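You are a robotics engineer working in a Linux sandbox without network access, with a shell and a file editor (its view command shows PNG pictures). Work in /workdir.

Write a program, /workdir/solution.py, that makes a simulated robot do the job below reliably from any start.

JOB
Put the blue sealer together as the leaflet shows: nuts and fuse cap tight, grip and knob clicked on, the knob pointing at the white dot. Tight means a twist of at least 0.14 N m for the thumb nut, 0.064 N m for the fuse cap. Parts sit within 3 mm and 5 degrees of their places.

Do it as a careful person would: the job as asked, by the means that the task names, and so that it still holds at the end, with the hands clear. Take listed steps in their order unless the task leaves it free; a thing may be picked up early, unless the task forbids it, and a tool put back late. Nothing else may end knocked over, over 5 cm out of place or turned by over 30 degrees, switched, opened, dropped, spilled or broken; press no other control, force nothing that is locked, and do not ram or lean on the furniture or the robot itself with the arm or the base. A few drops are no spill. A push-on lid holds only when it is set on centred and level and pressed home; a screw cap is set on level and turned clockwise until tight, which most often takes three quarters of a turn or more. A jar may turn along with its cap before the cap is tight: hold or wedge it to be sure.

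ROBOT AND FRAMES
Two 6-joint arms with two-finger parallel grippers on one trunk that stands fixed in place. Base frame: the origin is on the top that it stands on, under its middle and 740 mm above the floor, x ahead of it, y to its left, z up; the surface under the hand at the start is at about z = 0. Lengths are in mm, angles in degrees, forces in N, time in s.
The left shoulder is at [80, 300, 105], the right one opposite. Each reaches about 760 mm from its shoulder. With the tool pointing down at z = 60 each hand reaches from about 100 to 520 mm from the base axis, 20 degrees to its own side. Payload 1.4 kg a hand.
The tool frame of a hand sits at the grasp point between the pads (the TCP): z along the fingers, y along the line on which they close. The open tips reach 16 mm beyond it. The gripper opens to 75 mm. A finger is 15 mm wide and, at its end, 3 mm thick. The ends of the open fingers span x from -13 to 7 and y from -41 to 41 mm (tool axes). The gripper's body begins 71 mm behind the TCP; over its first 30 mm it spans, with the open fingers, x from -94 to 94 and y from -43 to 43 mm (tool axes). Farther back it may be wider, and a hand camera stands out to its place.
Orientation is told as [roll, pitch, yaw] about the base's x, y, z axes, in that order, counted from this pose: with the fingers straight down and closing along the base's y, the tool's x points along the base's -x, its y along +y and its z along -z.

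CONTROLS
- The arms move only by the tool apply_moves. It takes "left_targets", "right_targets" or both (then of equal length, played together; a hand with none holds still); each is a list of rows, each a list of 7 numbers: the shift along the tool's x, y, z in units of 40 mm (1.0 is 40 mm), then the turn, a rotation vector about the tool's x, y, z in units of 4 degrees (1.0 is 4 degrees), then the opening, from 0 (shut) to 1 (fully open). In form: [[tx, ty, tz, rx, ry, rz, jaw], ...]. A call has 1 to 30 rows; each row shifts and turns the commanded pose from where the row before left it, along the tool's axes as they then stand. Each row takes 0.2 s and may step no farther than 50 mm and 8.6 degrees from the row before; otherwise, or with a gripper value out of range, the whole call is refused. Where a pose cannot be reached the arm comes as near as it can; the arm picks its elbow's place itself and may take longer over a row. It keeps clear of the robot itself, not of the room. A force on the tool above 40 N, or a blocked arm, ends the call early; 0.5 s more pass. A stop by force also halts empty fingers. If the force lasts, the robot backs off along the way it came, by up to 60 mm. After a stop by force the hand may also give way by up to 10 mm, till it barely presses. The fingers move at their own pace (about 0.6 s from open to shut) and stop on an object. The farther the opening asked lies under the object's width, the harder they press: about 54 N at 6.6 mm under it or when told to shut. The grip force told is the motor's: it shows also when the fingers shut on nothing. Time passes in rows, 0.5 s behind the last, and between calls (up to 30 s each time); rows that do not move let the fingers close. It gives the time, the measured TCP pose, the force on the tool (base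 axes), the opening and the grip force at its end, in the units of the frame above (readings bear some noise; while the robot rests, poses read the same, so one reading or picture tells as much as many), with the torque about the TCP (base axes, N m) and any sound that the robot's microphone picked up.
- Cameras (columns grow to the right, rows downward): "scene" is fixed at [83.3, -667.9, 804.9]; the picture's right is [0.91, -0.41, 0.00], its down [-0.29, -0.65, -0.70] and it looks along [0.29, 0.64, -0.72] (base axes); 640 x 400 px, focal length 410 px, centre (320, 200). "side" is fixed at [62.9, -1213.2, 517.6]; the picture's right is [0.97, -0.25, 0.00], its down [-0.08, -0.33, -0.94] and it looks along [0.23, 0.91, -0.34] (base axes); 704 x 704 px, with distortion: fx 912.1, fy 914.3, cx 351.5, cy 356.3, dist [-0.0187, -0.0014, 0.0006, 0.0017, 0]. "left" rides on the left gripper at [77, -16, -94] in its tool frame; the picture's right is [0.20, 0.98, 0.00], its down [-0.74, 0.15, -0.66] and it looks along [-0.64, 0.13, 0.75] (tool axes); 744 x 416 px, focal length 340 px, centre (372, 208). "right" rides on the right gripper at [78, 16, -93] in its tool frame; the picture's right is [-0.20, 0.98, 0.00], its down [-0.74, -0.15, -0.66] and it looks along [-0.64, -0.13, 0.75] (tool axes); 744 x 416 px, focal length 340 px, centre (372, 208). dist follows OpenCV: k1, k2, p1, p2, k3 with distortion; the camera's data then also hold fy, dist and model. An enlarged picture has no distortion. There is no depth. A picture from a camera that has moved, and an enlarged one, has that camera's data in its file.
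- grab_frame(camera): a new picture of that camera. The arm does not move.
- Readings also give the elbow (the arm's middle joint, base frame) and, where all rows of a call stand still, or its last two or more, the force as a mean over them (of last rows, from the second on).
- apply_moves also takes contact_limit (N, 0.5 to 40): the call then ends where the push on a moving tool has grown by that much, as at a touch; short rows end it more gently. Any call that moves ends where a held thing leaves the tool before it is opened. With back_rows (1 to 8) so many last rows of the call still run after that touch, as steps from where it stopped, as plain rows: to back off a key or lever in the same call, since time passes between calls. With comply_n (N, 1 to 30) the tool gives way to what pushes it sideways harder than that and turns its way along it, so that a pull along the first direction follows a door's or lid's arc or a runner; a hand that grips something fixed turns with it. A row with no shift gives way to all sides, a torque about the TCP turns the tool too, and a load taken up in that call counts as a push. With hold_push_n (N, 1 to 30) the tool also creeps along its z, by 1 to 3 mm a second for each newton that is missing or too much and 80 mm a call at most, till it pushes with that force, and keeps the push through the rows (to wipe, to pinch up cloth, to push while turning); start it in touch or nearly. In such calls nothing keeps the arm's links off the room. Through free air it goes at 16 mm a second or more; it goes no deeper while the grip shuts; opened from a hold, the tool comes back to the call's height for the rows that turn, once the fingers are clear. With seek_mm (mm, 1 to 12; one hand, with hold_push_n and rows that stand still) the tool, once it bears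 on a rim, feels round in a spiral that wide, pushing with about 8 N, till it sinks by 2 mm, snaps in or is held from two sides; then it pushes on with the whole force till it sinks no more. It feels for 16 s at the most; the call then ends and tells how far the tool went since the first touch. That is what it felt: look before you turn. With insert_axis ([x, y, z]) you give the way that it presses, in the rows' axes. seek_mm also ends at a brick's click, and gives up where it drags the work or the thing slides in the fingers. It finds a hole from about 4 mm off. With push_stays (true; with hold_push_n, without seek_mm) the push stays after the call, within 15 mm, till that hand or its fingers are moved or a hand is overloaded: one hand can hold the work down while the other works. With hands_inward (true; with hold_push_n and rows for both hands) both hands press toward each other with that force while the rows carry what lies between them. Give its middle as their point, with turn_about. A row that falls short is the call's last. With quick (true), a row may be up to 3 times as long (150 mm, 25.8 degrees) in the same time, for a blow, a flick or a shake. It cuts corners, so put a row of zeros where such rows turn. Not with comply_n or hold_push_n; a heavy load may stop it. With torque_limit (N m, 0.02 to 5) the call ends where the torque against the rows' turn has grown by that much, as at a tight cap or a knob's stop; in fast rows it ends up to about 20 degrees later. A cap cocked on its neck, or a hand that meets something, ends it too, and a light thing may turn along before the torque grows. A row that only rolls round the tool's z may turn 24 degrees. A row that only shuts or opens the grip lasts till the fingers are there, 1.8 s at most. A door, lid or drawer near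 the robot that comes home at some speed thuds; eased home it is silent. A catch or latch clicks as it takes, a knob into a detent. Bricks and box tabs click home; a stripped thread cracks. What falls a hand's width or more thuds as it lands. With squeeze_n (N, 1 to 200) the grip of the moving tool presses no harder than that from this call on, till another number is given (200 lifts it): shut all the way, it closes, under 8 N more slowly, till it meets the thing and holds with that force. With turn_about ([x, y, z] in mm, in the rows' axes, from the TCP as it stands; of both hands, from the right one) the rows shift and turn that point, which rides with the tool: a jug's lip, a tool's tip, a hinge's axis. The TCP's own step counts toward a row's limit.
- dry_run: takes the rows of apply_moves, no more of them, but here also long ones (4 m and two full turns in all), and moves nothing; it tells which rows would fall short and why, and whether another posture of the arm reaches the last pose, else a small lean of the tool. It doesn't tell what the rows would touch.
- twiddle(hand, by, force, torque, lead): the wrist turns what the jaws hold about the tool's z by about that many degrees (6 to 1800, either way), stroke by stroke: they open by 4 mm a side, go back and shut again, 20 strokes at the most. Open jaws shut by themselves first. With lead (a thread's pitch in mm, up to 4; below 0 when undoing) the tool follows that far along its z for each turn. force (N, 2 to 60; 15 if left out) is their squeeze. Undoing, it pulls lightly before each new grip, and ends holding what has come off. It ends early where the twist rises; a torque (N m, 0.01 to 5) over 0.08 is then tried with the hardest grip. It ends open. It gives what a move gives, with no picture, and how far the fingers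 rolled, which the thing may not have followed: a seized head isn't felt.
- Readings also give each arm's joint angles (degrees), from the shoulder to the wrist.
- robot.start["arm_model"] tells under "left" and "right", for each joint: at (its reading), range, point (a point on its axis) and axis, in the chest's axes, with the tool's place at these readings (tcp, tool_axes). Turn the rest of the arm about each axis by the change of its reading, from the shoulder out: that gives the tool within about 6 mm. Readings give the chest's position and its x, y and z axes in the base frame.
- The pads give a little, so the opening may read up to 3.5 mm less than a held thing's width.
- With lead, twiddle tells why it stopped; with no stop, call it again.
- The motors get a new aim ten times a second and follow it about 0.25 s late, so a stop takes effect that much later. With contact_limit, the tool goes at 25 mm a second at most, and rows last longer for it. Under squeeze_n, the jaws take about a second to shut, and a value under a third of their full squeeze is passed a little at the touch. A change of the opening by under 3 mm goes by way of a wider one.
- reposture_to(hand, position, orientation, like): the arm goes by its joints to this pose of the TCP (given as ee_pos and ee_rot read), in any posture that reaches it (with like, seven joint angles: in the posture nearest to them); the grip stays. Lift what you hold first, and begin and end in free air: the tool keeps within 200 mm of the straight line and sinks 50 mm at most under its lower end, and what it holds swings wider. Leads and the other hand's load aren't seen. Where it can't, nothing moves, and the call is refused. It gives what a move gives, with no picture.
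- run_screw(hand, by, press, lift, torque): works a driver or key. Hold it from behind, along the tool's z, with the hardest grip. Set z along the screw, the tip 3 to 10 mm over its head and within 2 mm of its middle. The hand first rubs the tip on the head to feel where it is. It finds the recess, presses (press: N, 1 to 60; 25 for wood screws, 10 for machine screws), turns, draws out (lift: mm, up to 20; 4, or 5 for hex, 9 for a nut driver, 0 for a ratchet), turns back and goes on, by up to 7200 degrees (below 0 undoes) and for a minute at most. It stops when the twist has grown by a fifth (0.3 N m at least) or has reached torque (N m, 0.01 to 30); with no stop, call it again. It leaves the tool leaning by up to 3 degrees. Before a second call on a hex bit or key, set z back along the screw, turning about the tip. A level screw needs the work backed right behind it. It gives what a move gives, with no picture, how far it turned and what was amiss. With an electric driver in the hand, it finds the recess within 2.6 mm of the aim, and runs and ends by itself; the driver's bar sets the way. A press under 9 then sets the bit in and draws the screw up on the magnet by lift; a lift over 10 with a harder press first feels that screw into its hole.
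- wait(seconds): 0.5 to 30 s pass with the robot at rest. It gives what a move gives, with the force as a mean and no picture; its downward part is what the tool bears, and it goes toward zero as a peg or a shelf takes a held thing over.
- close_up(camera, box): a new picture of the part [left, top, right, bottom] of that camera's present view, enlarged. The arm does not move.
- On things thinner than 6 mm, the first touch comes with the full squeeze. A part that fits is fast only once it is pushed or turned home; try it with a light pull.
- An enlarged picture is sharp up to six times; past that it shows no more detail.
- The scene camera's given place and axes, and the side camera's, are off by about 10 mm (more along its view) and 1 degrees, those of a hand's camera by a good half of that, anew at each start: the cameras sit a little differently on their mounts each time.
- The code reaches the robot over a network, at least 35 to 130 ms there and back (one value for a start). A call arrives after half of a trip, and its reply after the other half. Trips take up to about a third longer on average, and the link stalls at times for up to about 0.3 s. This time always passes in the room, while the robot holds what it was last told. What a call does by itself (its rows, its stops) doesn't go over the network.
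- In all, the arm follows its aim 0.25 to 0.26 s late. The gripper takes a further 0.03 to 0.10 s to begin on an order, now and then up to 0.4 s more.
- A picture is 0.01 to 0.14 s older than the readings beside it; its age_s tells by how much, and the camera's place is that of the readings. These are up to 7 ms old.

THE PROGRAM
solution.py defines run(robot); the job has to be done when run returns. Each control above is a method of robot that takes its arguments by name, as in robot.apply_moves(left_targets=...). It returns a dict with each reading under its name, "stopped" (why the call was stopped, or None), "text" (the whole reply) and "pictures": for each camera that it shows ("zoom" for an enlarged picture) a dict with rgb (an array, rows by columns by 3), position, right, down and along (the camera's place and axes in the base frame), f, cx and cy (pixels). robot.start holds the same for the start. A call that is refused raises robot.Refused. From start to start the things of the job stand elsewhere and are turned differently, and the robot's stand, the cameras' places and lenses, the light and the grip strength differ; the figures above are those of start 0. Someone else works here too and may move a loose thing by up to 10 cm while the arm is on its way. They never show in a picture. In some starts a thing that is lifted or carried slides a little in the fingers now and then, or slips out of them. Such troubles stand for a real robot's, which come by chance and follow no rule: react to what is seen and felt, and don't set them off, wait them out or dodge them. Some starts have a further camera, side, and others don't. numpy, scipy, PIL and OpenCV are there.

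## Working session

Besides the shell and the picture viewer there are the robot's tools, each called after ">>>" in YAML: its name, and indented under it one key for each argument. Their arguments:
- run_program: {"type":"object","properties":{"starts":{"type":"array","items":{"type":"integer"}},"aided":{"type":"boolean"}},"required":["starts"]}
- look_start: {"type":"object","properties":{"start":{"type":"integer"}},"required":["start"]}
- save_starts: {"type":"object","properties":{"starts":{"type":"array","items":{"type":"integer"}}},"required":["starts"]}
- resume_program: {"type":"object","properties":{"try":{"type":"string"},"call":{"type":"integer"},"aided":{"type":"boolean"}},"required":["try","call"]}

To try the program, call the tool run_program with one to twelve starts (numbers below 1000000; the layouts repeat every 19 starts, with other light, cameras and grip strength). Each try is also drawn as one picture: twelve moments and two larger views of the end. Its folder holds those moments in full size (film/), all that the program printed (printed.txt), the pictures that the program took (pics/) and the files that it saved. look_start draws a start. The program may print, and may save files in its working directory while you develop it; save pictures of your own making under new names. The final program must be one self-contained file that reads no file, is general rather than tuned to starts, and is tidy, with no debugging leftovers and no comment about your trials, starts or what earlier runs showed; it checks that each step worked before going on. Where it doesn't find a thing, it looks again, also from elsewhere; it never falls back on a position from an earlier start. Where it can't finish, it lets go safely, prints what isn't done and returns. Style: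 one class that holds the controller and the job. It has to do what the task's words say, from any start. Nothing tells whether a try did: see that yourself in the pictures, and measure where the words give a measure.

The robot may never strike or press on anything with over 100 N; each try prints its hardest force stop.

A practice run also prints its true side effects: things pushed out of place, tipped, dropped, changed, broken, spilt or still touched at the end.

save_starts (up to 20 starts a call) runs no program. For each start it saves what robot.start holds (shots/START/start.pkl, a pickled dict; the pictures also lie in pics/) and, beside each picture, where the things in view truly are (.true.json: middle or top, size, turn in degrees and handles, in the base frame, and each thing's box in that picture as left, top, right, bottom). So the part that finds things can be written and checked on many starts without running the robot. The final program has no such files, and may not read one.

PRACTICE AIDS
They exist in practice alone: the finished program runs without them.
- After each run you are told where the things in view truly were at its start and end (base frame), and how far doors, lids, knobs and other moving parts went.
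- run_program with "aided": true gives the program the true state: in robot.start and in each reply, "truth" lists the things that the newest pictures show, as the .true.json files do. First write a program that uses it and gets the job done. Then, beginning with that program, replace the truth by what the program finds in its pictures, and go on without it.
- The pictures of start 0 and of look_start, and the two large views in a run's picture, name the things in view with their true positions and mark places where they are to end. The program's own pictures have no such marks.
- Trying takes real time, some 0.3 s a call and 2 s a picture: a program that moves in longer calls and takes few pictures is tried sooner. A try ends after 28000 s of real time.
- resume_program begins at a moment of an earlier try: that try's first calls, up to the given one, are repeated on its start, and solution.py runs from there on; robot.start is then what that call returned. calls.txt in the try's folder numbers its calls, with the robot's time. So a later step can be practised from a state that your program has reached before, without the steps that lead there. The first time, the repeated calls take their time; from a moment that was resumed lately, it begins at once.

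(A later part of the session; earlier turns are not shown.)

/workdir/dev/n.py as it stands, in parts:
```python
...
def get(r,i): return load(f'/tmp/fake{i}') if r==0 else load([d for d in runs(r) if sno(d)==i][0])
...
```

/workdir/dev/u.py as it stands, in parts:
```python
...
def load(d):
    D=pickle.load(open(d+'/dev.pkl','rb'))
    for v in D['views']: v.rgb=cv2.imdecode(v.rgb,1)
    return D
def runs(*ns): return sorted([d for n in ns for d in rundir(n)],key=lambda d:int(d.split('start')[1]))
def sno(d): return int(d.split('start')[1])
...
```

```bash
cd /workdir/dev; ls; cat harness.py x8.py mk.sh build.py; cat fake.py p1.py
```

```text
__pycache__
a.py
acq.py
armerr.py
armerr2.py
armerr7.pkl
base5.pkl
base7.pkl
build.py
c1.py
c2.py
c3.py
c4.py
cache
cal.pkl
cal_base.py
cal_base2.py
cal_base3.py
cal_base4.py
cal_finger.py
cal_parts.py
calib.py
cams5.pkl
d1.py
d2.py
f1.py
f2.py
fake.py
fr.py
harness.py
j1.py
k1.py
k2.py
k3.py
k4.py
kin.py
lf.py
lib.py
mk.sh
mkcache.py
models.py
n.py
p1.py
p2.py
rob.py
room.pkl
sight.pkl
t.py
t1.py
t2.py
t3.py
top.py
tri.py
tri2.py
u.py
util.py
vis.py
x1.py
x2.py
x3.py
x4.py
x5.py
x6.py
x7.py
x8.py
import pickle, time, traceback
np.set_printoptions(precision=1, suppress=True, linewidth=170)
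class Tap:
    def __init__(s, robot): s.robot = robot; s.start = robot.start; s.Refused = robot.Refused; s.n = 0; s.log = []; s.spent = {}
    def __getattr__(s, name):
        def f(**k):
            t = time.time(); r = getattr(s.robot, name)(**k); s.n += 1
            s.spent[name] = s.spent.get(name, 0) + time.time() - t
            s.log.append((name, k, {a: b for a, b in r.items() if a not in ('pictures',)}))
            return r
        return f
def packed(v):
    w = SimpleNamespace(**vars(v))
    if w.rgb.ndim == 3: w.rgb = cv2.imencode('.jpg', v.rgb, [cv2.IMWRITE_JPEG_QUALITY, 96, cv2.IMWRITE_JPEG_SAMPLING_FACTOR, cv2.IMWRITE_JPEG_SAMPLING_FACTOR_444])[1]
    return w
class Dev(SealerAssembly):
    views = []; notes = []
    def look(s, *a, **k):
        v = super().look(*a, **k); s.views.append(v); v.n = s.robot.n
        if len(s.views) > 9 and not any(s.views[-9] is w for w in s.survey_views): s.views[-9] = packed(s.views[-9])
        return v
    def note(s, *w): s.notes.append((s.robot.n, s.reply['time'], *w))
    def dump(s):
        out = [packed(v) for v in s.views]
        pickle.dump(dict(notes=s.notes, fixtures=s.fixtures, limits=s.limits, parts=[(p.kind.name, p.pose) for p in s.parts], views=out, log=s.robot.log, offsets=s.offsets, roots=s.roots, mount=s.mount, base=s.base, start={k: v for k, v in s.robot.start.items()}), open('dev.pkl', 'wb'))
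SHARED = {k.name: k for k, _ in STEPS} | dict(BOARD=BOARD, LEAFLET=LEAFLET)
class Pk(pickle.Pickler):
    def persistent_id(s, o): return next((n for n, k in SHARED.items() if k is o), None)
class Un(pickle.Unpickler):
    def persistent_load(s, n): return SHARED[n]
def checkpoint(s, **more):
    d = {k: v for k, v in vars(s).items() if k not in ('robot', 'survey_views', 'parts', 'load')}
    d['parts'] = [vars(p) for p in s.parts]; d['load'] = {h: None if p is None else s.parts.index(p) for h, p in s.load.items()}
    d['reply'] = {k: v for k, v in s.reply.items() if k != 'pictures'}
    Pk(open(f'state{s.robot.n}.pkl', 'wb')).dump((d, {**s.robot.start, 'pictures': {h: s.robot.start['pictures'][h] for h in SIDES}}, more, s.robot.n)); s.note('checkpoint', s.robot.n)
def restore(robot):
    import glob
    for f in sorted(glob.glob('/workdir/runs/*/state*.pkl'))[::-1]:
        d, start, more, n = Un(open(f, 'rb')).load()
        if all(abs(np.subtract(d['reply'][h + '_ee_pos'], robot.start[h + '_ee_pos'])).max() < 6 for h in SIDES) and abs(d['reply']['time'] - robot.start['time']) < 20: break
    else: raise SystemError('no state')
    tap = Tap(robot); tap.start = start; tap.n = n; s = Dev(tap); vars(s).update(d); s.parts = [Part(**p) for p in d['parts']]
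    s.load = {h: None if i is None else s.parts[i] for h, i in d['load'].items()}; s.more = more; s.reply = robot.start; return s
def run(robot):
    s = restore(robot) if robot.start['time'] > 1 else Dev(Tap(robot)); t = time.time()
    try: experiment(s)
    except Exception: traceback.print_exc()
    print('sim', round(s.reply['time']), 'cpu', round(time.process_time()), 'real', round(time.time() - t), {k: round(v) for k, v in s.robot.spent.items()}, 'calls', s.robot.n)
    s.dump()
def cached(s):
    import glob
    for f in sorted(glob.glob('/workdir/dev/cache/*.pkl')):
        D = pickle.load(open(f, 'rb'))
        if D['key'] == list(s.robot.start['left_ee_pos']) + list(s.robot.start['right_ee_pos']): break
    else:
        s.calibrate(); s.survey(); return
    for hand in SIDES: s.play(hand, [shift(z=25) @ s.aim[hand]]); s.park(hand)
    s.offsets, s.mount, s.roots, s.base, s.limits = D['offsets'], D['mount'], D['roots'], D['base'], D['limits']; s.limits[0, 2] = 0
    s.fixtures = [({2: LEAFLET, 6: BOARD}[n], p) for n, p in D['fixtures']]; s.first_mount = dict(s.mount)
    for p, (n, pose) in zip(s.parts, D['parts']): p.pose = pose
def experiment(s):
    cached(s)
    odd = s.robot.start['left_ee_pos'] in ODD
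    for i in ((0,1,4,5,6,7) if not odd else (4,9,10,11,12,13,14)):
        kind,goal=STEPS[i]
        try: s.install(kind,goal)
        except Setback as e:
            print(kind.name,'SETBACK',e);s.note('setback',str(e))
            for h in SIDES:
                if s.load[h] is not None: s.let_go(h)
                else: s.grip(h,min(75,s.opening(h)+10));s.withdraw(h)
ODD = [[396.6, 295.7, 129.5], [396.5, 296.0, 129.1], [392.2, 295.5, 123.1]]
cd /workdir/dev; cat harness.py "$@" > /tmp/x.py; python build.py /tmp/x.py; python -m py_compile /workdir/solution.py
import glob,sys
src=''.join(open(f).read() for f in sorted(glob.glob('/workdir/src/[a-y]_*.py')))
open('/workdir/dev/lib.py','w').write(src)
if len(sys.argv)>1:
    open('/workdir/solution.py','w').write(src if sys.argv[1]=='final' else src+'\n\n'+open(sys.argv[1]).read())
"""kinematic stand-in for smoke tests: python fake.py START  (runs /workdir/solution.py)"""
import sys,pickle,runpy,os,numpy as np,cv2
from scipy.spatial import ConvexHull
sys.path.insert(0,'/workdir/dev')
from lib import *
from p1 import ideal
from u import start
COL={'blue':(30,80,160),'unblue':(90,90,90),'brass':(170,120,30),'red':(170,50,30),'black':(18,18,18),'white':(235,235,230),'any':(190,190,195),None:(30,30,30)}
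def faces(b):
    if not hasattr(b,'F'):
        c=b.middle+(b.corners-b.middle)*(b.half/np.maximum(b.half-b.soft,1e-3));H=ConvexHull(c);b.F=(c,H.equations)
    return b.F
class Fake:
    class Refused(Exception): pass
    def __init__(s,i):
        s.w=ideal(i);s.start=dict(start(i));s.q={h:read_joints(s.start,h) for h in SIDES};s.aim={h:read_tool(s.start,h) for h in SIDES}
        s.jaw=dict.fromkeys(SIDES,75.);s.held=dict.fromkeys(SIDES);s.t=0;s.mount=dict(s.w.mount)
    def tool(s,h): return tool_at(ROOTS[h],s.q[h])
    def reply(s,**k):
        r=dict(time=s.t,stopped=None,text='',pictures={})
        for h in SIDES:
            T=s.tool(h);r[h+'_ee_pos']=place_of(T).tolist();r[h+'_ee_rot']=Rotation.from_matrix((T@DOWN)[:3,:3]).as_euler('xyz',degrees=True).tolist()
            r[h+'_grip_width']=s.jaw[h];r[h+'_grasp_force']=0;r[h+'_wrist_force']=[0,0,0];r[h+'_torque']=[0,0,0]
        return {**r,**k}
    def settle(s,p):
        for k,g in STEPS:
            if k is p.kind:
                G=s.w.base@g@k.turns;d=step_between(G,p.pose);j=np.argmin(length(d[:,3:]))
                if length(np.cross(place_of(inverse(s.w.base)@p.pose)-place_of(g),k.way))<4 and length(d[j,:3])<30: p.pose=G[j];return
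        p.pose=levelled(p.pose,0)@p.kind.rests[-1]
    def apply_moves(s,left_targets=None,right_targets=None,**k):
        for h,rows in (('left',left_targets),('right',right_targets)):
            for r in rows or []:
                st=np.array(r[:6])*[40,40,40,4,4,4]
                if len(rows)>30 or length(st[:3])>50*(1+2*('quick' in k)) or length(st[3:])>8.6*(1+2*('quick' in k)) or not 0<=r[6]<=1: raise s.Refused('row')
                s.aim[h]=s.aim[h]@nudge(st);c=joints_for(ROOTS[h],s.aim[h]);s.t+=.2
                if np.isfinite(c).all(): s.q[h]=np.clip(s.q[h],c-FRICTION,c+FRICTION)
                T=s.tool(h);j=r[6]*75
                if s.held[h]: s.held[h][0].pose=T@s.held[h][1]
                if s.held[h] and j>s.held[h][0].kind.width: s.settle(s.held[h][0]);s.held[h]=None
                if not s.held[h]:
                    s.jaw[h]=j
                    for p in s.w.parts:
                        l=apply(inverse(p.pose)@T,[[0,0,14]])[0]
                        if j<p.kind.width<=s.prev(h) and (l>p.kind.low-1).all() and (l<p.kind.high+1).all(): s.held[h]=(p,inverse(T)@p.pose);s.jaw[h]=p.kind.width-1
                setattr(s,'p'+h,s.jaw[h])
        s.t+=.5;r=s.reply();h='left' if left_targets else 'right'
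        if 'torque_limit' in k:
            s.nt=getattr(s,'nt',0)+1
            if s.nt%2==0: r['stopped']='the torque grew';s.aim[h]=s.tool(h)
        if s.held[h]:
            p=s.held[h][0];r[h+'_torque']=[0,0,.4]
            if any(kk is p.kind and length(place_of(s.w.base@g)-place_of(p.pose))<7 for kk,g in STEPS): r['heard']='click'
        return r
    def prev(s,h): return getattr(s,'p'+h,75)
    def twiddle(s,hand,**k):
        if s.held[hand]: s.settle(s.held[hand][0]);s.held[hand]=None
        s.jaw[hand]=30;s.t+=10;return s.reply(text='the twist rose',stopped=None)
    def wait(s,seconds): return s.reply()
    def grab_frame(s,camera): return s.reply(pictures={camera:s.render(camera,(0,0,744,416))})
    def close_up(s,camera,box): return s.reply(pictures={'zoom':s.render(camera,box)})
    def render(s,h,box):
        p=s.start['pictures'][h];z=744/(box[2]-box[0]);f=p['f']*z;cx,cy=(p['cx']-box[0])*z,(p['cy']-box[1])*z
        cam=s.tool(h)@s.mount[h];im=np.full((416,744,3),110,np.float32);zb=np.full((416,744),1e9,np.float32)
        things=[(BASE,s.w.base),(hand_bodies(s.jaw[h]),s.tool(h))]+[(b[:1] if b is LEAFLET else b,q) for b,q in s.w.fixtures]+[(q.kind.bodies,q.pose) for q in s.w.parts]+[(WALL,shift(0,s.w.limits[1,1]))]
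        for bodies,pose in things:
            L=inverse(cam)@pose;B=inverse(L)
            for b in bodies:
                c,eq=faces(b);P=apply(L,c)
                if P[:,2].max()<5: continue
                uv=P[:,:2]/P[:,2:].clip(1)*f+[cx-.5,cy-.5];lo=np.floor(uv.min(0)).clip(0,[744,416]).astype(int);hi=np.ceil(uv.max(0)+1).clip(0,[744,416]).astype(int)
                if (hi<=lo).any(): continue
                v,u=np.mgrid[lo[1]:hi[1],lo[0]:hi[0]];R=np.float32(np.stack([(u-cx+.5)/f,(v-cy+.5)/f,u*0+1],-1)@B[:3,:3].T);E=np.unique(eq.round(5),axis=0)
                ent=np.zeros(u.shape,np.float32);lea=ent+1e8;sh=ent+1
                for e in E:
                    sl=R@np.float32(e[:3]);cut=np.float32(-(e[:3]@B[:3,3]+e[3]))/np.where(abs(sl)<1e-9,np.float32(1e-9),sl);m=(sl<0)&(cut>ent)
                    ent=np.where(m,cut,ent);sh=np.where(m,np.float32(.7+.3*(pose[:3,:3]@e[:3])@[.3,.2,.93]),sh);lea=np.where(sl>0,np.minimum(lea,cut),lea)
                Z_=zb[lo[1]:hi[1],lo[0]:hi[0]];m=(ent<lea)&(ent<Z_+.1)&(ent>0);Z_[m]=ent[m]
                col=COL[b.tint if b.half.min()>.1 or b.tint!='any' else bodies[0].tint] if not(b.tint=='any' and b.half.min()<.1 and b.half.max()<5) else (40,40,40)
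                im[lo[1]:hi[1],lo[0]:hi[0]][m]=sh[m][:,None]*col
        return dict(rgb=cv2.GaussianBlur(im,(0,0),.7).astype(np.uint8),f=f,cx=cx,cy=cy)
WALL=[box((0,900),(0,5),(0,300),'black')]
if __name__=='__main__':
    F=Fake(int(sys.argv[1]));os.makedirs('/tmp/fake'+sys.argv[1],exist_ok=True);os.chdir('/tmp/fake'+sys.argv[1]);M=runpy.run_path('/workdir/solution.py');G=M['run'].__globals__
    def cached(s):
        for hand in SIDES: s.park(hand) if s.play(hand,[shift(z=25)@s.aim[hand]]) is None else 0
        s.base,s.limits=F.w.base,F.w.limits;s.fixtures=[(G['LEAFLET'] if b is LEAFLET else G['BOARD'],p) for b,p in F.w.fixtures];s.first_mount=dict(s.mount)
        for p,q in zip(s.parts,F.w.parts): p.pose=q.pose
    if len(sys.argv)<3: G['cached']=cached
    M['run'](F)
from u import *
def ideal(i):
    D=start(i)
    class R: start=D
    s=SealerAssembly(R);s.base=true_base(i);T=truth(i);by=s.base[1,3]
    s.limits=np.array([(-200,-600,0),(700,by+385,800.)])
    s.fixtures=[(LEAFLET,shift(510,by-10)@LEANING)]
    s.joints=lambda h:PARKED
    for p in s.parts:
        ts=[t for t in T if t['name']==p.kind.name]
        if not ts: continue
        t=ts[0];T.remove(t);k=p.kind;p.pose=shift(*t['centre'][:2])@turn(Z,t['yaw']+(90 if k is PIN else 0))@(shift(-25) if k is PIN else SAME)@k.rests[0]
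        if k is PIN: p.pose=shift(z=t['centre'][2]-7)@p.pose
        if k is ELEMENT: s.fixtures.append((BOARD,levelled(p.pose,0)@shift(0,-35)@turn(Z,0)))
    room=pickle.load(open("room.pkl","rb"))
    if i in room: l,w,b=room[i];s.fixtures=[(LEAFLET,l),(BOARD,b)];s.limits[1,1]=w
    b=s.board
    next(p for p in s.parts if p.kind is FUSE).pose=b@shift(-60,-30,8)
    return s
if __name__=='__main__':
  for i in map(int,sys.argv[1:]):
    s=ideal(i);out=[];t0=time.time()
    for kind,goal in STEPS:
        txt=kind.name.split()[-1]+':'
        for n in range(3):
            try: p=s.plan([p for p in s.parts if p.kind is kind],goal)
            except Setback as e: txt+='FAIL';p=None;break
            tool=p.start@p.grasp
            txt+=f"{p.hand[0]}{np.degrees(np.arccos(-tool[2,2].clip(-1,1))):.0f}/{p.cost:.0f} "
            if p.final: break
            p.part.pose=p.end
        s.parts.remove(p.part if p else [q for q in s.parts if q.kind is kind][0]);s.sealer=s.sealer+placed(kind.bodies,goal);out.append(txt.strip())
    print(i,round(time.time()-t0),' '.join(out))
```

```bash
cd /workdir/dev; cat n.py u.py k3.py; ls /workdir /workdir/runs 2>/dev/null | head -60
```

```text
from u import *
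np.set_printoptions(precision=1)
def notes(D,a=0,b=1e9,skip=()):
    arr=[]
    for n in D['notes']:
        if not a<=n[0]<=b or n[2] in skip or n[2] in KINDS: continue
        if n[2]=='arrive':
            if n[3]==0: arr.append('|')
            arr.append(f'{n[4]:.1f}');continue
        if arr: print('   arr',' '.join(arr));arr=[]
        if n[2]=='misses': print('    miss',np.round(n[3:5],1),n[5]);continue
        print(n[0],round(n[1]),*[(round(float(x),2) if isinstance(x,float) else [round(float(y),2) for y in x] if isinstance(x,list) else x) for x in n[2:] if not(isinstance(x,np.ndarray) and x.ndim>1 or isinstance(x,list) and isinstance(x[0],int) or x is None)])
KINDS={k.name:k for k,_ in STEPS}
def pic(D,n,scale=1,which=(1,3)):
    V={v.n:v for v in D['views']};poses=[x for x in n[4:] if isinstance(x,np.ndarray) and x.ndim==2]
    if n[2]=='before': return [overlay(V[n[6]],[(KINDS[n[3]].bodies,poses[0])],scale)]
    return [overlay(V[k],[(BASE,poses[1]),(KINDS[n[3]].bodies,poses[0])],scale) for j,k in enumerate(n[6]) if j in which]
def get(r,i): return load(f'/tmp/fake{i}') if r==0 else load([d for d in runs(r) if sno(d)==i][0])
def show(D,ns,name='s',scale=1,cols=2,which=(1,3)):
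    sheet([im for n in D['notes'] if n[2] in('load','inspect','before') and n[0] in ns for im in pic(D,n,1,which)],cols,name,scale)

def calls(D,a,b,off=0):
    for i,(name,k,r) in enumerate(D['log'],1+off):
        if a<=i<=b and name=='apply_moves':
            h='left' if 'left_targets' in k else 'right'
            print(i,h[0],len(k[h+'_targets']),r['time'],r[h+'_ee_pos'],r[h+'_ee_rot'],r[h+'_wrist_force'],r[h+'_grip_width'],r[h+'_grasp_force'],r.get('heard') or '',(r['stopped'] or '')[:70],[x for x in r if 'reach' in x] or '')
if __name__=='__main__':
    D=get(int(sys.argv[1]),int(sys.argv[2]));a,b=(map(int,sys.argv[3:5]) if len(sys.argv)>3 else (0,1e9));notes(D,a,b,('base',))
import glob,pickle,sys,time,json
import numpy as np,cv2
from PIL import Image
from lib import *
from util import last,run as rundir,pics,sheet
np.set_printoptions(precision=2,suppress=True,linewidth=170)
def campose(p):
    u,_,v=np.linalg.svd(np.array([p['right'],p['down'],p['along']]).T)
    M=shift(*p['position']);M[:3,:3]=u@v;return M
def overlay(view,items,scale=1,gamma=0.7):
    im=(255*(view.rgb/255)**gamma).astype(np.uint8)
    if scale!=1: im=cv2.resize(im,None,fx=scale,fy=scale,interpolation=cv2.INTER_CUBIC)
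    for bodies,pose in items:
        o=outline(view,bodies,pose)
        if not len(o.points): continue
        g,s,_=match(trace(o,3),pose,0.8)
        for p,w in zip(o.pixels,s):
            q=((p+.5)*scale-.5).round().astype(int)
            im[q[1]:q[1]+2,q[0]:q[0]+2]=(0,255,0) if w>.5 else (255,0,0)
    return im
def start(i): return pickle.load(open(f'/workdir/shots/{i}/start.pkl','rb'))
from scipy.spatial import cKDTree
def calibrate(make,par,free,groups,reach=(5,3,2.5),slack=(20,20,20,10,10,10),prior=2.0,show=True):
    """groups: list of [views,pose,guess]; make(par,key) with key=view.key (same within group unless split)"""
    par0=dict(par)
    for rc in reach:
        cache={}
        def models(key):
            if key not in cache: cache[key]=[make(par,key)]+[make({**par,k:par[k]+0.1},key) for k in free]
            return cache[key]
        H=np.eye(len(free))/prior**2;b=np.array([par0[k]-par[k] for k in free])/prior**2;sc=[];keep=[]
        for g in groups:
            rows=[]
            for v in g[0]:
                model,*alts=models(getattr(v,'key',None))
                o=outline(v,model,g[1])
                if not len(o.points): continue
                gap,sure,ch=match(trace(o,int(rc*1.5+1)),g[1],rc/2.5);J=np.zeros((len(gap),len(free)));eye=place_of(inverse(g[1])@v.camera)
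                for k,alt in enumerate(alts):
                    for i in np.unique(o.owner):
                        a,m=alt[i],model[i]
                        if a.planes.shape==m.planes.shape and np.allclose(a.planes,m.planes) and a.soft==m.soft: continue
                        sel=o.owner==i;P=edges_of(a,eye,v.focal,0.7)[0]
                        q=P[cKDTree(P).query(o.points[sel])[1]]
                        J[sel,k]=((project(v,apply(g[1],q))-o.pixels[sel])*o.normals[sel]).sum(1)/0.1
                rows.append((gap,sure*o.weights/4,ch,J,sure))
            gap,w,ch,J,su=(np.concatenate(x) for x in zip(*rows));sc.append(su.mean())
            K=np.diag(1/np.square(slack));A=np.linalg.inv(ch.T*w@ch+K);Bm=J.T*w@ch;c=ch.T@(w*gap)-K@step_between(g[2],g[1])
            H+=J.T*w@J-Bm@A@Bm.T;b+=J.T@(w*gap)-Bm@A@c;keep.append((A,Bm,c))
        d=np.linalg.solve(H,b)
        for g,(A,Bm,c) in zip(groups,keep): g[1]=g[1]@nudge(A@(c-Bm.T@d))
        for k,x in zip(free,d): par[k]+=x
    sd=np.sqrt(np.diag(np.linalg.inv(H)))
    if show: print(' '.join(f'{k}={par[k]:.2f}({s:.2f})' for k,s in zip(free,sd)));print('scores',np.round(sc,2))
    return par
def load(d):
    D=pickle.load(open(d+'/dev.pkl','rb'))
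    for v in D['views']: v.rgb=cv2.imdecode(v.rgb,1)
    return D
def runs(*ns): return sorted([d for n in ns for d in rundir(n)],key=lambda d:int(d.split('start')[1]))
def sno(d): return int(d.split('start')[1])
def truth(i):
    sys.path.insert(0,'/workdir');from truth_tab import things
    return things(i%19)
def true_base(i):
    t=[t for t in truth(i) if t['name']=='sealer base'][0];return shift(*t['centre'][:2])@turn(Z,t['yaw'])@shift(-20,24,50)
def survey(i):
    d,off,mount,roots,base=pickle.load(open('/workdir/dev/cal.pkl','rb'))[i];D=load(d)
    class R: start=D['start']
    s=SealerAssembly(R);s.offsets,s.mount,s.roots,s.base=off,mount,roots,base;V=D['views'][4:]
    for v in V:
        L=links(roots[v.hand],v.read+off[v.hand]);v.camera=L[6]@mount[v.hand];v.blockers=[(hand_bodies(75),L[6],1.5),(LINK_BODIES[1],L[1],0)]+v.blockers[2:]
    return s,V
def mosaic(V,z=0,area=((0,800),(-600,900)),sc=1.5):
    xs,ys=np.arange(*area[0],sc)[::-1],np.arange(*area[1],sc)[::-1];cells=grid(xs,ys,[z]).reshape(len(xs),len(ys),3);A=0;W=1e-30
    for v in V:
        c=cells[::4,::4];d=place_of(v.camera)-c;w=in_sight(v,c.reshape(-1,3)).reshape(c.shape[:2])*(unit(d)[...,2].clip(0))**12
        w=cv2.resize(cv2.erode(w,np.ones((2,2))),(len(ys),len(xs)))[...,None];A=A+w*sample(v.rgb,project(v,cells));W=W+w
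    return (A/W).astype(np.uint8)
def revive(d):
    D=load(d)
    class R: start=D['start']
    s=SealerAssembly(R);s.offsets,s.mount,s.roots,s.base,s.limits=D['offsets'],D['mount'],D['roots'],D['base'],D['limits'];s.first_mount=dict(s.mount)
    s.fixtures=[({2:LEAFLET,6:BOARD}.get(len(b),b),p) for b,p in D['fixtures']]
    for p,(n,pose) in zip(s.parts,D['parts']): p.pose=pose
    return s,D
from n import *
def lever(p,k=None):
    lug=[(p['cx']+p['r']*np.cos(a),y,p['zc']-p['r']*np.sin(a)) for a in np.linspace(0,np.pi,19) for y in (-p['wl'],p['wl'])]
    return [box((p['x0'],p['x1']),(-p['w'],p['w']),(p['z0'],p['z1']),'blue',p['soft']),box((p['p0'],p['p1']),(-p['pw'],p['pw']),(p['pr'],p['z0']),'any',weight=.5),
      box((p['p0'],p['p1']),(-p['pw'],p['pw']),(p['pz'],p['pr']),'red'),
      solid(lug+[(p['cx']+s*p['r'],y,p['z0']+1) for s in(-1,1) for y in(-p['wl'],p['wl'])],'any',creases=True),rod((p['gx'],0,0),p['gr'],p['z1'],p['gz'],'unblue',1,weight=4),
      disc((p['cx'],-p['wl'],p['zc']),3.5,axis=Y,weight=3),disc((p['cx'],p['wl'],p['zc']),3.5,axis=Y,weight=3)]
P=dict(x0=-143,x1=143,w=14,z0=22,z1=36,soft=2.5,p0=-75,p1=55,pw=7,pz=0,pr=3,cx=132.5,r=10,zc=10,wl=14,gx=-122.5,gr=3,gz=46)
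G=[]
D=get(20,5);V={v.n:v for v in D['views']}
for n in D['notes']:
    if n[2]=='load' and n[3]=='pressure arm' and n[0] in(266,274,279,296):
        base=n[8];vs=[V[k] for k in n[6]]
        G.append([vs,n[7].copy(),n[7].copy()])
        print(n[0],[v.camera[:3,3] for v in vs][1::2])
for i in (5,10,16):
    D=get(20,i);V={v.n:v for v in D['views']}
    for n in D['notes']:
        if n[2]=='before' and n[3]=='pressure arm': G.append([[V[n[6]]],n[7].copy(),n[7].copy()])
        if n[2]=='examined' and n[3]=='pressure arm': v=V[n[5]];G.append([[v],v.pose.copy(),v.pose.copy()])
P.update(cx=132,r=11,zc=11,z0=21,x1=141,soft=3.5,gr=4,gx=-121.5,p0=-78,p1=52,pw=6);calibrate(lever,P,["x1","z0","z1","soft","p0","p1","pw","pr","gx","gr","w"],G,slack=(5,5,3,1,1,2),reach=(8,6,4,3,3),prior=3)
ims=[overlay(G[0][0][3],[(lever(P),G[0][1])]),overlay(G[2][0][3],[(lever(P),G[2][1])])]+[overlay(x[0][0],[(lever(P),x[1])]) for x in G[4:]]
for x in G: print(step_between(x[2],x[1]))
sheet(ims,2,'s',1)
/workdir:
__pycache__
dev
pics
runs
shots
solution.py
src
start0
truth_tab.py

/workdir/runs:
002_start1
003_start1
004_start1
005_start5
006_start5
007_start1
008_start0
009_start0
009_start3
010_start1
010_start11
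010_start12
010_start13
010_start14
010_start16
010_start18
010_start2
010_start4
010_start6
010_start7
010_start9
011_start10
011_start12
011_start15
011_start16
011_start17
011_start2
011_start5
011_start8
012_start0
012_start12
012_start13
012_start16
012_start3
012_start6
013_start0
013_start13
013_start3
014_start0
014_start3
015_start0
015_start13
015_start3
016_start0
017_start0
018_start0
019_start0
```

View /workdir/start0/pics/000_scene.png

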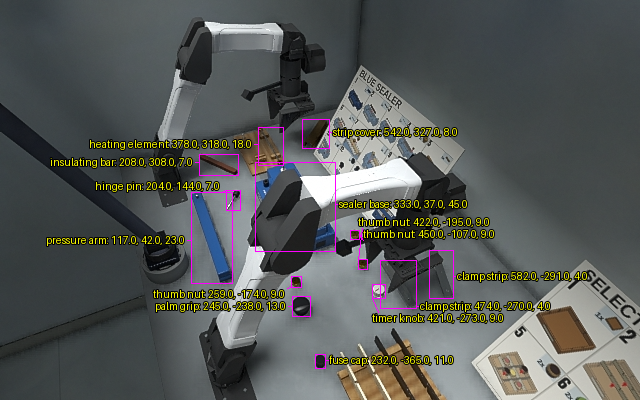

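```bash
cd /workdir; cat truth_tab.py; cat dev/util.py; ls runs/020_start5; cat runs/020_start5/printed.txt | head -40; df -h /workdir | tail -1; du -sh runs
```

```text
import json,glob,collections
def things(i):
    out={}
    for f in glob.glob(f'/workdir/shots/{i}/pics/*.true.json'):
        for t in json.load(open(f))['things']:
            out[(t['name'],tuple(t['centre']))]=t
    return list(out.values())
if __name__=='__main__':
    d=collections.defaultdict(list)
    for i in range(19):
        for t in things(i): d[t['name']].append((i,t))
    for n,l in d.items():
        print(n,len(l),l[0][1]['size'],set(k for _,t in l for k in t))
        print('  ',' '.join(f"{i}:{t['centre'][0]:.0f},{t['centre'][1]:.0f}"+(f",{t['yaw']:.0f}" if n not in('thumb nut','fuse cap','palm grip','fuse') else '') for i,t in l))
import glob,pickle,numpy as np,cv2
from PIL import Image
def last(k=-1): return sorted(glob.glob('/workdir/runs/*'))[k]
def run(n): return glob.glob(f'/workdir/runs/{n:03d}_*')
def pics(d=None):
    log=pickle.load(open((d or last())+'/log.pkl','rb'))
    return [p for n,k,r in log for p in r['pictures'].values()]
def sheet(ims,cols,name='s',scale=1):
    h=max(i.shape[0] for i in ims);w=max(i.shape[1] for i in ims)
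    rows=-(-len(ims)//cols);S=np.zeros((rows*h,cols*w,3),np.uint8)
    for k,i in enumerate(ims): S[k//cols*h:k//cols*h+i.shape[0],k%cols*w:k%cols*w+i.shape[1]]=i
    if scale!=1: S=cv2.resize(S,None,fx=scale,fy=scale,interpolation=cv2.INTER_AREA if scale<1 else cv2.INTER_CUBIC)
    Image.fromarray(S).save(f'/workdir/pics/{name}.png')
def overlay(view,items,scale=1,reach=3,gamma=0.75):
    from vis import Outline
    im=(255*(view.rgb/255)**gamma).astype(np.uint8)
    if scale!=1: im=cv2.resize(im,None,fx=scale,fy=scale,interpolation=cv2.INTER_CUBIC)
    for solids,pose in items:
        o=Outline(view,solids,pose,reach)
        if not len(o.points): continue
        g,s,_=o.match(pose,0.8)
        for p,w in zip(o.pixels,s):
            q=((p+.5)*scale-.5).round().astype(int)
            im[q[1]:q[1]+(2 if scale>1.5 else 1),q[0]:q[0]+2]=(0,255,0) if w>.5 else (255,0,0)
    return im
calls.txt
dev.pkl
film
film.png
pics
printed.txt
solution.py
strip cover [-0.2  0.7]
fuse [-3.6  0.8]
timer knob [0.7 1.5]
fuse cap [2.8 0.1]
pressure arm SETBACK the pressure arm does not go in
numpy/linalg/_linalg.py:2431: RuntimeWarning: invalid value encountered in det
  r = _umath_linalg.det(a, signature=signature)
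Traceback (most recent call last):
  File "solution.py", line 1593, in run
    try: experiment(s)
         ~~~~~~~~~~^^^
  File "solution.py", line 1613, in experiment
    try: s.install(kind,goal)
         ~~~~~~~~~^^^^^^^^^^^
  File "solution.py", line 1536, in install
    self.press(hand, self.tool_for(hand, goal, 0), self.base[:3, :3] @ kind.way, 30 if kind.clicks else 8)
    ~~~~~~~~~~^^^^^^^^^^^^^^^^^^^^^^^^^^^^^^^^^^^^^^^^^^^^^^^^^^^^^^^^^^^^^^^^^^^^^^^^^^^^^^^^^^^^^^^^^^^^
  File "solution.py", line 1454, in press
    self.note("press", depth, np.array(self.reply[hand + "_wrist_force"]), step_between(tool, self.tool(hand)), self.reply.get("heard"))
                                                                           ~~~~~~~~~~~~^^^^^^^^^^^^^^^^^^^^^^^
  File "solution.py", line 53, in step_between
    return np.concatenate([pose[..., :3, 3], Rotation.from_matrix(pose[..., :3, :3]).as_rotvec(degrees=True)], -1)
                                             ~~~~~~~~~~~~~~~~~~~~^^^^^^^^^^^^^^^^^^^
  File "scipy/spatial/transform/_rotation.pyx", line 1159, in scipy.spatial.transform._rotation.Rotation.from_matrix
numpy.linalg.LinAlgError: SVD did not converge
sim 503 cpu 57 real 865 {'apply_moves': 570, 'close_up': 116, 'grab_frame': 121} calls 408
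/dev/vda        252G  6.0G   76G   8% /
4.3G	runs
```

```bash
cd /workdir/dev; export OMP_NUM_THREADS=1; python build.py; (python p1.py 0 1 2 3 4 5 6 7 8 9 > /tmp/a.txt &  python p1.py 10 11 12 13 14 15 16 17 18 > /tmp/b.txt; wait); cat /tmp/a.txt /tmp/b.txt; python -c "
import pickle
r=pickle.load(open('room.pkl','rb'))
print(sorted(r))"
```

```text
0 22 bar:l0/1 element:l0/2 nut:r10/1 nut:l20/2 cover:l10/1 strip:r10/4 strip:r30/8 nut:r20/2 nut:r10/1 fuse:l0/1 knob:r0/1 cap:r20/2 arm:l10/1 pin:l13/4 grip:l30/3
1 17 bar:l0/1 element:l10/2 nut:l10/1 nut:l10/1 cover:l10/1 strip:l10/4 strip:r14/10 l0/3 nut:l10/1 nut:l10/1 fuse:l10/1 knob:r20/2 cap:l10/1 arm:l10/1 pin:l13/4 grip:l10/2
2 31 bar:l0/2 element:l10/2 nut:r10/1 nut:l10/1 cover:l10/2 strip:r20/4 strip:r10/4 nut:r20/2 nut:r10/2 fuse:l0/1 knob:r0/1 cap:r20/2 arm:l20/2 pin:FAIL grip:r0/3 l10/1
3 17 bar:l0/1 element:l10/2 nut:l10/1 nut:l10/1 cover:l10/2 strip:l10/4 strip:l20/5 nut:l10/1 nut:l0/1 fuse:l10/2 knob:l0/1 cap:l0/1 arm:l0/1 pin:l27/6 grip:l10/1
4 28 bar:l0/2 element:l10/2 nut:r10/1 nut:l10/1 cover:l10/2 strip:r20/5 strip:r20/4 nut:l10/2 nut:r20/2 fuse:l0/1 knob:r0/1 cap:l20/2 arm:l10/2 pin:r15/7 r13/3 grip:r0/3 l10/1
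5 21 bar:l0/1 element:l0/2 nut:l10/1 nut:l10/1 cover:l20/3 strip:l10/3 strip:r10/7 l0/3 nut:l10/1 nut:l0/1 fuse:l0/1 knob:l20/3 cap:l0/1 arm:l10/1 pin:l20/6 grip:l10/1
6 26 bar:r20/4 element:l10/3 nut:r10/1 nut:l10/1 cover:l10/2 strip:r10/5 strip:r20/9 l10/3 nut:l20/2 nut:l10/1 fuse:l10/1 knob:r0/1 cap:r20/2 arm:l20/2 pin:l3/6 r13/3 grip:l10/2
7 27 bar:l10/2 element:l10/2 nut:r10/1 nut:l20/2 cover:l14/8 l10/2 strip:r10/5 strip:r20/4 nut:l20/3 nut:r20/2 fuse:l10/1 knob:r10/1 cap:r20/2 arm:r0/4 l20/2 pin:l27/9 r13/3 grip:l10/2
8 17 bar:l0/1 element:l0/2 nut:l10/1 nut:l10/1 cover:l14/7 l0/1 strip:l0/3 strip:r20/7 l0/3 nut:l10/1 nut:l0/2 fuse:l10/1 knob:l20/3 cap:l10/1 arm:l0/1 pin:l13/3 grip:l10/1
9 18 bar:l0/1 element:l0/2 nut:l0/1 nut:l0/1 cover:l0/2 strip:l0/3 strip:FAIL nut:l0/1 nut:l0/0 fuse:l10/1 knob:l0/1 cap:l0/1 arm:l0/1 pin:l4/8 l13/3 grip:l10/1
10 22 bar:l0/1 element:l0/2 nut:l10/1 nut:l0/1 cover:l20/4 strip:l10/3 strip:l20/5 nut:l10/1 nut:l0/1 fuse:l0/1 knob:l10/1 cap:l0/1 arm:l0/1 pin:l7/6 r13/4 grip:l10/1
11 17 bar:l0/2 element:l10/2 nut:l10/1 nut:l10/1 cover:l20/3 strip:l10/3 strip:r30/9 l0/3 nut:l10/1 nut:l10/1 fuse:l10/1 knob:l0/1 cap:l0/1 arm:l0/1 pin:l3/6 l13/3 grip:l10/2
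12 20 bar:l0/2 element:l0/2 nut:l10/1 nut:l10/1 cover:l0/1 strip:l0/4 strip:r0/6 l0/3 nut:l10/1 nut:l0/1 fuse:l0/1 knob:l0/1 cap:l0/1 arm:l10/2 pin:l13/4 grip:l10/1
13 31 bar:l0/1 element:l0/2 nut:l10/1 nut:l0/1 cover:l10/2 strip:l10/6 strip:r20/5 nut:l10/1 nut:l10/1 fuse:l0/1 knob:r20/2 cap:l0/1 arm:l0/1 pin:l13/4 grip:l10/1
14 20 bar:l0/1 element:l0/2 nut:l10/1 nut:l20/2 cover:l0/2 strip:r20/4 strip:r30/7 nut:l20/2 nut:r20/2 fuse:l0/1 knob:r10/1 cap:r30/3 arm:l10/1 pin:l13/4 grip:l10/2
15 23 bar:l0/1 element:l0/2 nut:l10/1 nut:l10/1 cover:l10/2 strip:l10/4 strip:r20/9 l0/3 nut:l10/1 nut:l0/1 fuse:l0/1 knob:l10/1 cap:l20/2 arm:l10/1 pin:l36/7 grip:l10/1
16 18 bar:l0/1 element:l10/2 nut:l10/1 nut:l10/1 cover:l10/2 strip:l0/3 strip:l0/4 nut:l10/1 nut:l0/1 fuse:l0/1 knob:l0/1 cap:l0/1 arm:l0/2 pin:l31/11 l13/4 grip:l10/1
17 20 bar:l0/2 element:l10/2 nut:l10/1 nut:l0/1 cover:l10/1 strip:l20/5 strip:r10/6 l0/3 nut:l10/1 nut:l30/3 fuse:l0/1 knob:r20/2 cap:l20/2 arm:l10/2 pin:l3/5 r13/3 grip:l20/2
18 27 bar:l10/2 element:l10/2 nut:r10/1 nut:l10/1 cover:l10/2 strip:r30/6 strip:r20/4 nut:l10/1 nut:r20/2 fuse:l0/1 knob:r0/1 cap:r20/2 arm:l20/2 pin:l3/6 r13/3 grip:r0/3 l10/1
[0, 1, 2, 3, 4, 5, 6, 7, 8, 9, 10, 11, 12, 13, 14, 15, 16, 17, 18]
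```

```bash
cd /workdir/dev; export OMP_NUM_THREADS=1; cat > /tmp/q.py <<'E'
from n import *
for d in runs(20):
    D=pickle.load(open(d+'/dev.pkl','rb'))
    for i,(name,k,r) in enumerate(D['log'],1):
        ks=[x for x in r if 'reach' in x]
        if ks: print(sno(d),i,len(k.get('left_targets') or k.get('right_targets')),{x:r[x] for x in ks},r['stopped'])
        if r.get('stopped') and 'torque' not in r['stopped']: print(sno(d),i,'STOP',r['stopped'])
        if r.get('heard'): print(sno(d),i,r['heard'])
print([x for x in r])
E
python /tmp/q.py 2>&1 || PYTHONPATH=. python /tmp/q.py; cat k4.py; python -c "
import json;print(json.load(open('/workdir/shots/0/pics/000_scene.true.json'))['things'][:3])"
```

```text
Traceback (most recent call last):
  File "/tmp/q.py", line 1, in <module>
    from n import *
ModuleNotFoundError: No module named 'n'
from n import *
ims=[]
def pointer(view,pose):
    cells=grid(spaced(14,.25),spaced(14,.25),[16.8]);n=113
    pts=apply(pose,cells);col=sample(view.rgb,project(view,pts).reshape(n,n,2))
    red=(np.log(col+8)@TINTS['red']).ravel();inside=(length(cells[:,:2])<14)&in_sight(view,pts)
    red=red-np.median(red[inside]);w=inside*(red>.5*red[inside].max())
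    if w.sum()<5: return None
    xy=cells[w>0,:2];m=xy.mean(0);u,s,vt=np.linalg.svd(xy-m,full_matrices=False);d=vt[0]*np.sign(vt[0]@m)
    ims.append(cv2.resize(np.uint8(col*(1-.5*(1-inside).reshape(n,n,1))),None,fx=2,fy=2))
    return np.degrees(np.arctan2(d[1],d[0]))+90,s/np.sqrt(len(xy)),red[inside].max(),m
for i in (5,10,16):
    D=get(20,i);V={v.n:v for v in D['views']}
    for n in D['notes']:
        if n[2] in('load','inspect') and n[3]=='timer knob':
            pose,base=n[7],n[8];y=yaw_of(inverse(base)@pose);out=[]
            for k in n[6][1::2]:
                r=pointer(V[k],pose)
                out.append(None if r is None else (round(r[0]+y,1),r[1].round(1),round(r[2],2),r[3].round(1)))
            print(i,n[0],n[2],round(y,1),*[' '.join(map(str,o)) if o else None for o in out],sep=' | ')
sheet(ims,8,'s',1)
[{'name': 'sealer base', 'centre': [333.0, 37.0, 45.0], 'size': [290.0, 128.0, 90.0], 'yaw': -91.0, 'tilt': 0, 'foot_top_z': [0.0, 90.0], 'box': [255, 162, 335, 251]}, {'name': 'insulating bar', 'centre': [208.0, 308.0, 7.0], 'size': [140.0, 14.0, 14.0], 'yaw': -57.0, 'tilt': 0, 'foot_top_z': [0.0, 14.0], 'box': [199, 154, 238, 175]}, {'name': 'heating element', 'centre': [378.0, 318.0, 18.0], 'size': [200.0, 16.0, 8.0], 'yaw': -91.0, 'tilt': 0, 'foot_top_z': [14.0, 22.0], 'box': [258, 127, 283, 165]}]Traceback (most recent call last):
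  File "/tmp/q.py", line 1, in <module>
    from n import *
  File "/workdir/dev/n.py", line 1, in <module>
    from u import *
  File "/workdir/dev/u.py", line 2, in <module>
    import numpy as np,cv2
ModuleNotFoundError: No module named 'cv2'
```

```bash
cd /workdir/dev; export OMP_NUM_THREADS=1; cp /tmp/q.py q.py; python q.py 2>&1 | cut -c1-400; python k4.py
```

```text
0 94 STOP stopped in row 6 (left hand): the held thing left the tool; the commanded pose is now the measured one
0 162 STOP stopped in row 8 (right hand): the held thing left the tool; the commanded pose is now the measured one
10 98 snap
10 210 STOP stopped in row 1 (left hand): the held thing left the tool; the commanded pose is now the measured one
13 3 1 {'right hand out of reach, approached as far as the arm can': 'row 1 (row 1: joint 4 at its end (1 is at the shoulder); short by 5.0 mm and 0.0 degrees)'} None
16 121 snap
16 232 14 {'left hand out of reach, approached as far as the arm can': "row 12 (row 12: the arm would meet the robot's body; short by 4.0 mm and 4.0 degrees)"} None
['stopped', 'text', 'time', 'left_ee_pos', 'left_ee_rot', 'left_wrist_force', 'left_torque', 'left_grip_width', 'left_grasp_force', 'left_joint angles', 'left_elbow', 'right_ee_pos', 'right_ee_rot', 'right_wrist_force', 'right_torque', 'right_grip_width', 'right_grasp_force', 'right_joint angles', 'right_elbow', "right joints allow a turn about the tool's z of", 'chest position', 'chest axes']
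5 | 114 | load | -1.3 | 143.9 [7.5 1.9] 1.05 [10.3 -1.7] | -11.3 [1.6 0.5] 1.39 [-0.  -9.6]
5 | 120 | load | -0.8 | -0.3 [1.6 0.3] 1.35 [13.3 -0.2] | -6.1 [2.3 0.5] 1.51 [ 0.2 -8.6]
5 | 125 | load | -1.2 | -5.3 [3.5 0.4] 0.59 [-1.3 -4.7] | -4.9 [2.2 0.5] 1.63 [ 0.1 -8.6]
5 | 140 | load | 0.6 | 0.6 [3.7 0.4] 0.49 [-1.2 -5.7] | -1.2 [2.3 0.5] 1.63 [ 0.2 -8.4]
5 | 148 | inspect | -5.2 | 1.3 [2.9 0.6] 0.91 [-0.3 -7.6] | 1.3 [3.3 0.6] 1.2 [-0.2 -6.2]
10 | 81 | load | -1.7 | -0.1 [3.4 0.6] 1.62 [-0.  -5.2] | -74.0 [0.7 0.2] 0.96 [ -0.6 -11.3]
10 | 86 | load | -0.2 | 1.1 [3.3 0.6] 1.62 [-0.  -5.3] | -73.0 [0.7 0.3] 1.12 [ -1.  -11.2]
10 | 91 | load | -0.3 | 1.1 [3.4 0.6] 1.61 [-0.  -5.2] | -68.1 [0.7 0.4] 1.15 [ -0.3 -11.1]
10 | 96 | load | -0.3 | 0.9 [3.4 0.6] 1.57 [-0.  -5.3] | -69.8 [0.6 0.3] 1.2 [ -1.1 -11.3]
10 | 111 | load | -2.6 | -2.0 [3.3 0.6] 1.62 [-0.  -5.1] | -72.1 [0.5 0.2] 1.02 [ -1.1 -11.8]
10 | 119 | inspect | -2.7 | -0.9 [3.4 0.6] 1.56 [-0.  -5.9] | 241.3 [6.2 2.6] 1.38 [-3.7 -4.8]
16 | 110 | load | -1.2 | -2.3 [2.6 0.6] 1.47 [-0.  -4.6] | 174.2 [1.9 0.3] 0.05 [12.3  2.7]
16 | 115 | load | 0.0 | -0.9 [2.7 0.6] 1.58 [-0.  -4.9] | 31.9 [1.3 0.4] 0.04 [12.3  3.6]
16 | 120 | load | 0.3 | -2.0 [2.6 0.6] 1.66 [-0.  -4.7] | 197.8 [4.7 0.9] 0.08 [11.1  3.6]
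16 | 136 | load | 0.8 | -1.0 [3.2 0.7] 1.65 [ 0.  -5.5] | 23.0 [2.6 0.4] 0.07 [12.6  2.1]
16 | 144 | inspect | -0.5 | -2.4 [3.4 0.6] 1.74 [ 0.1 -6. ] | 0.2 [3.5 0.6] 1.42 [ 0.  -6.1]
```

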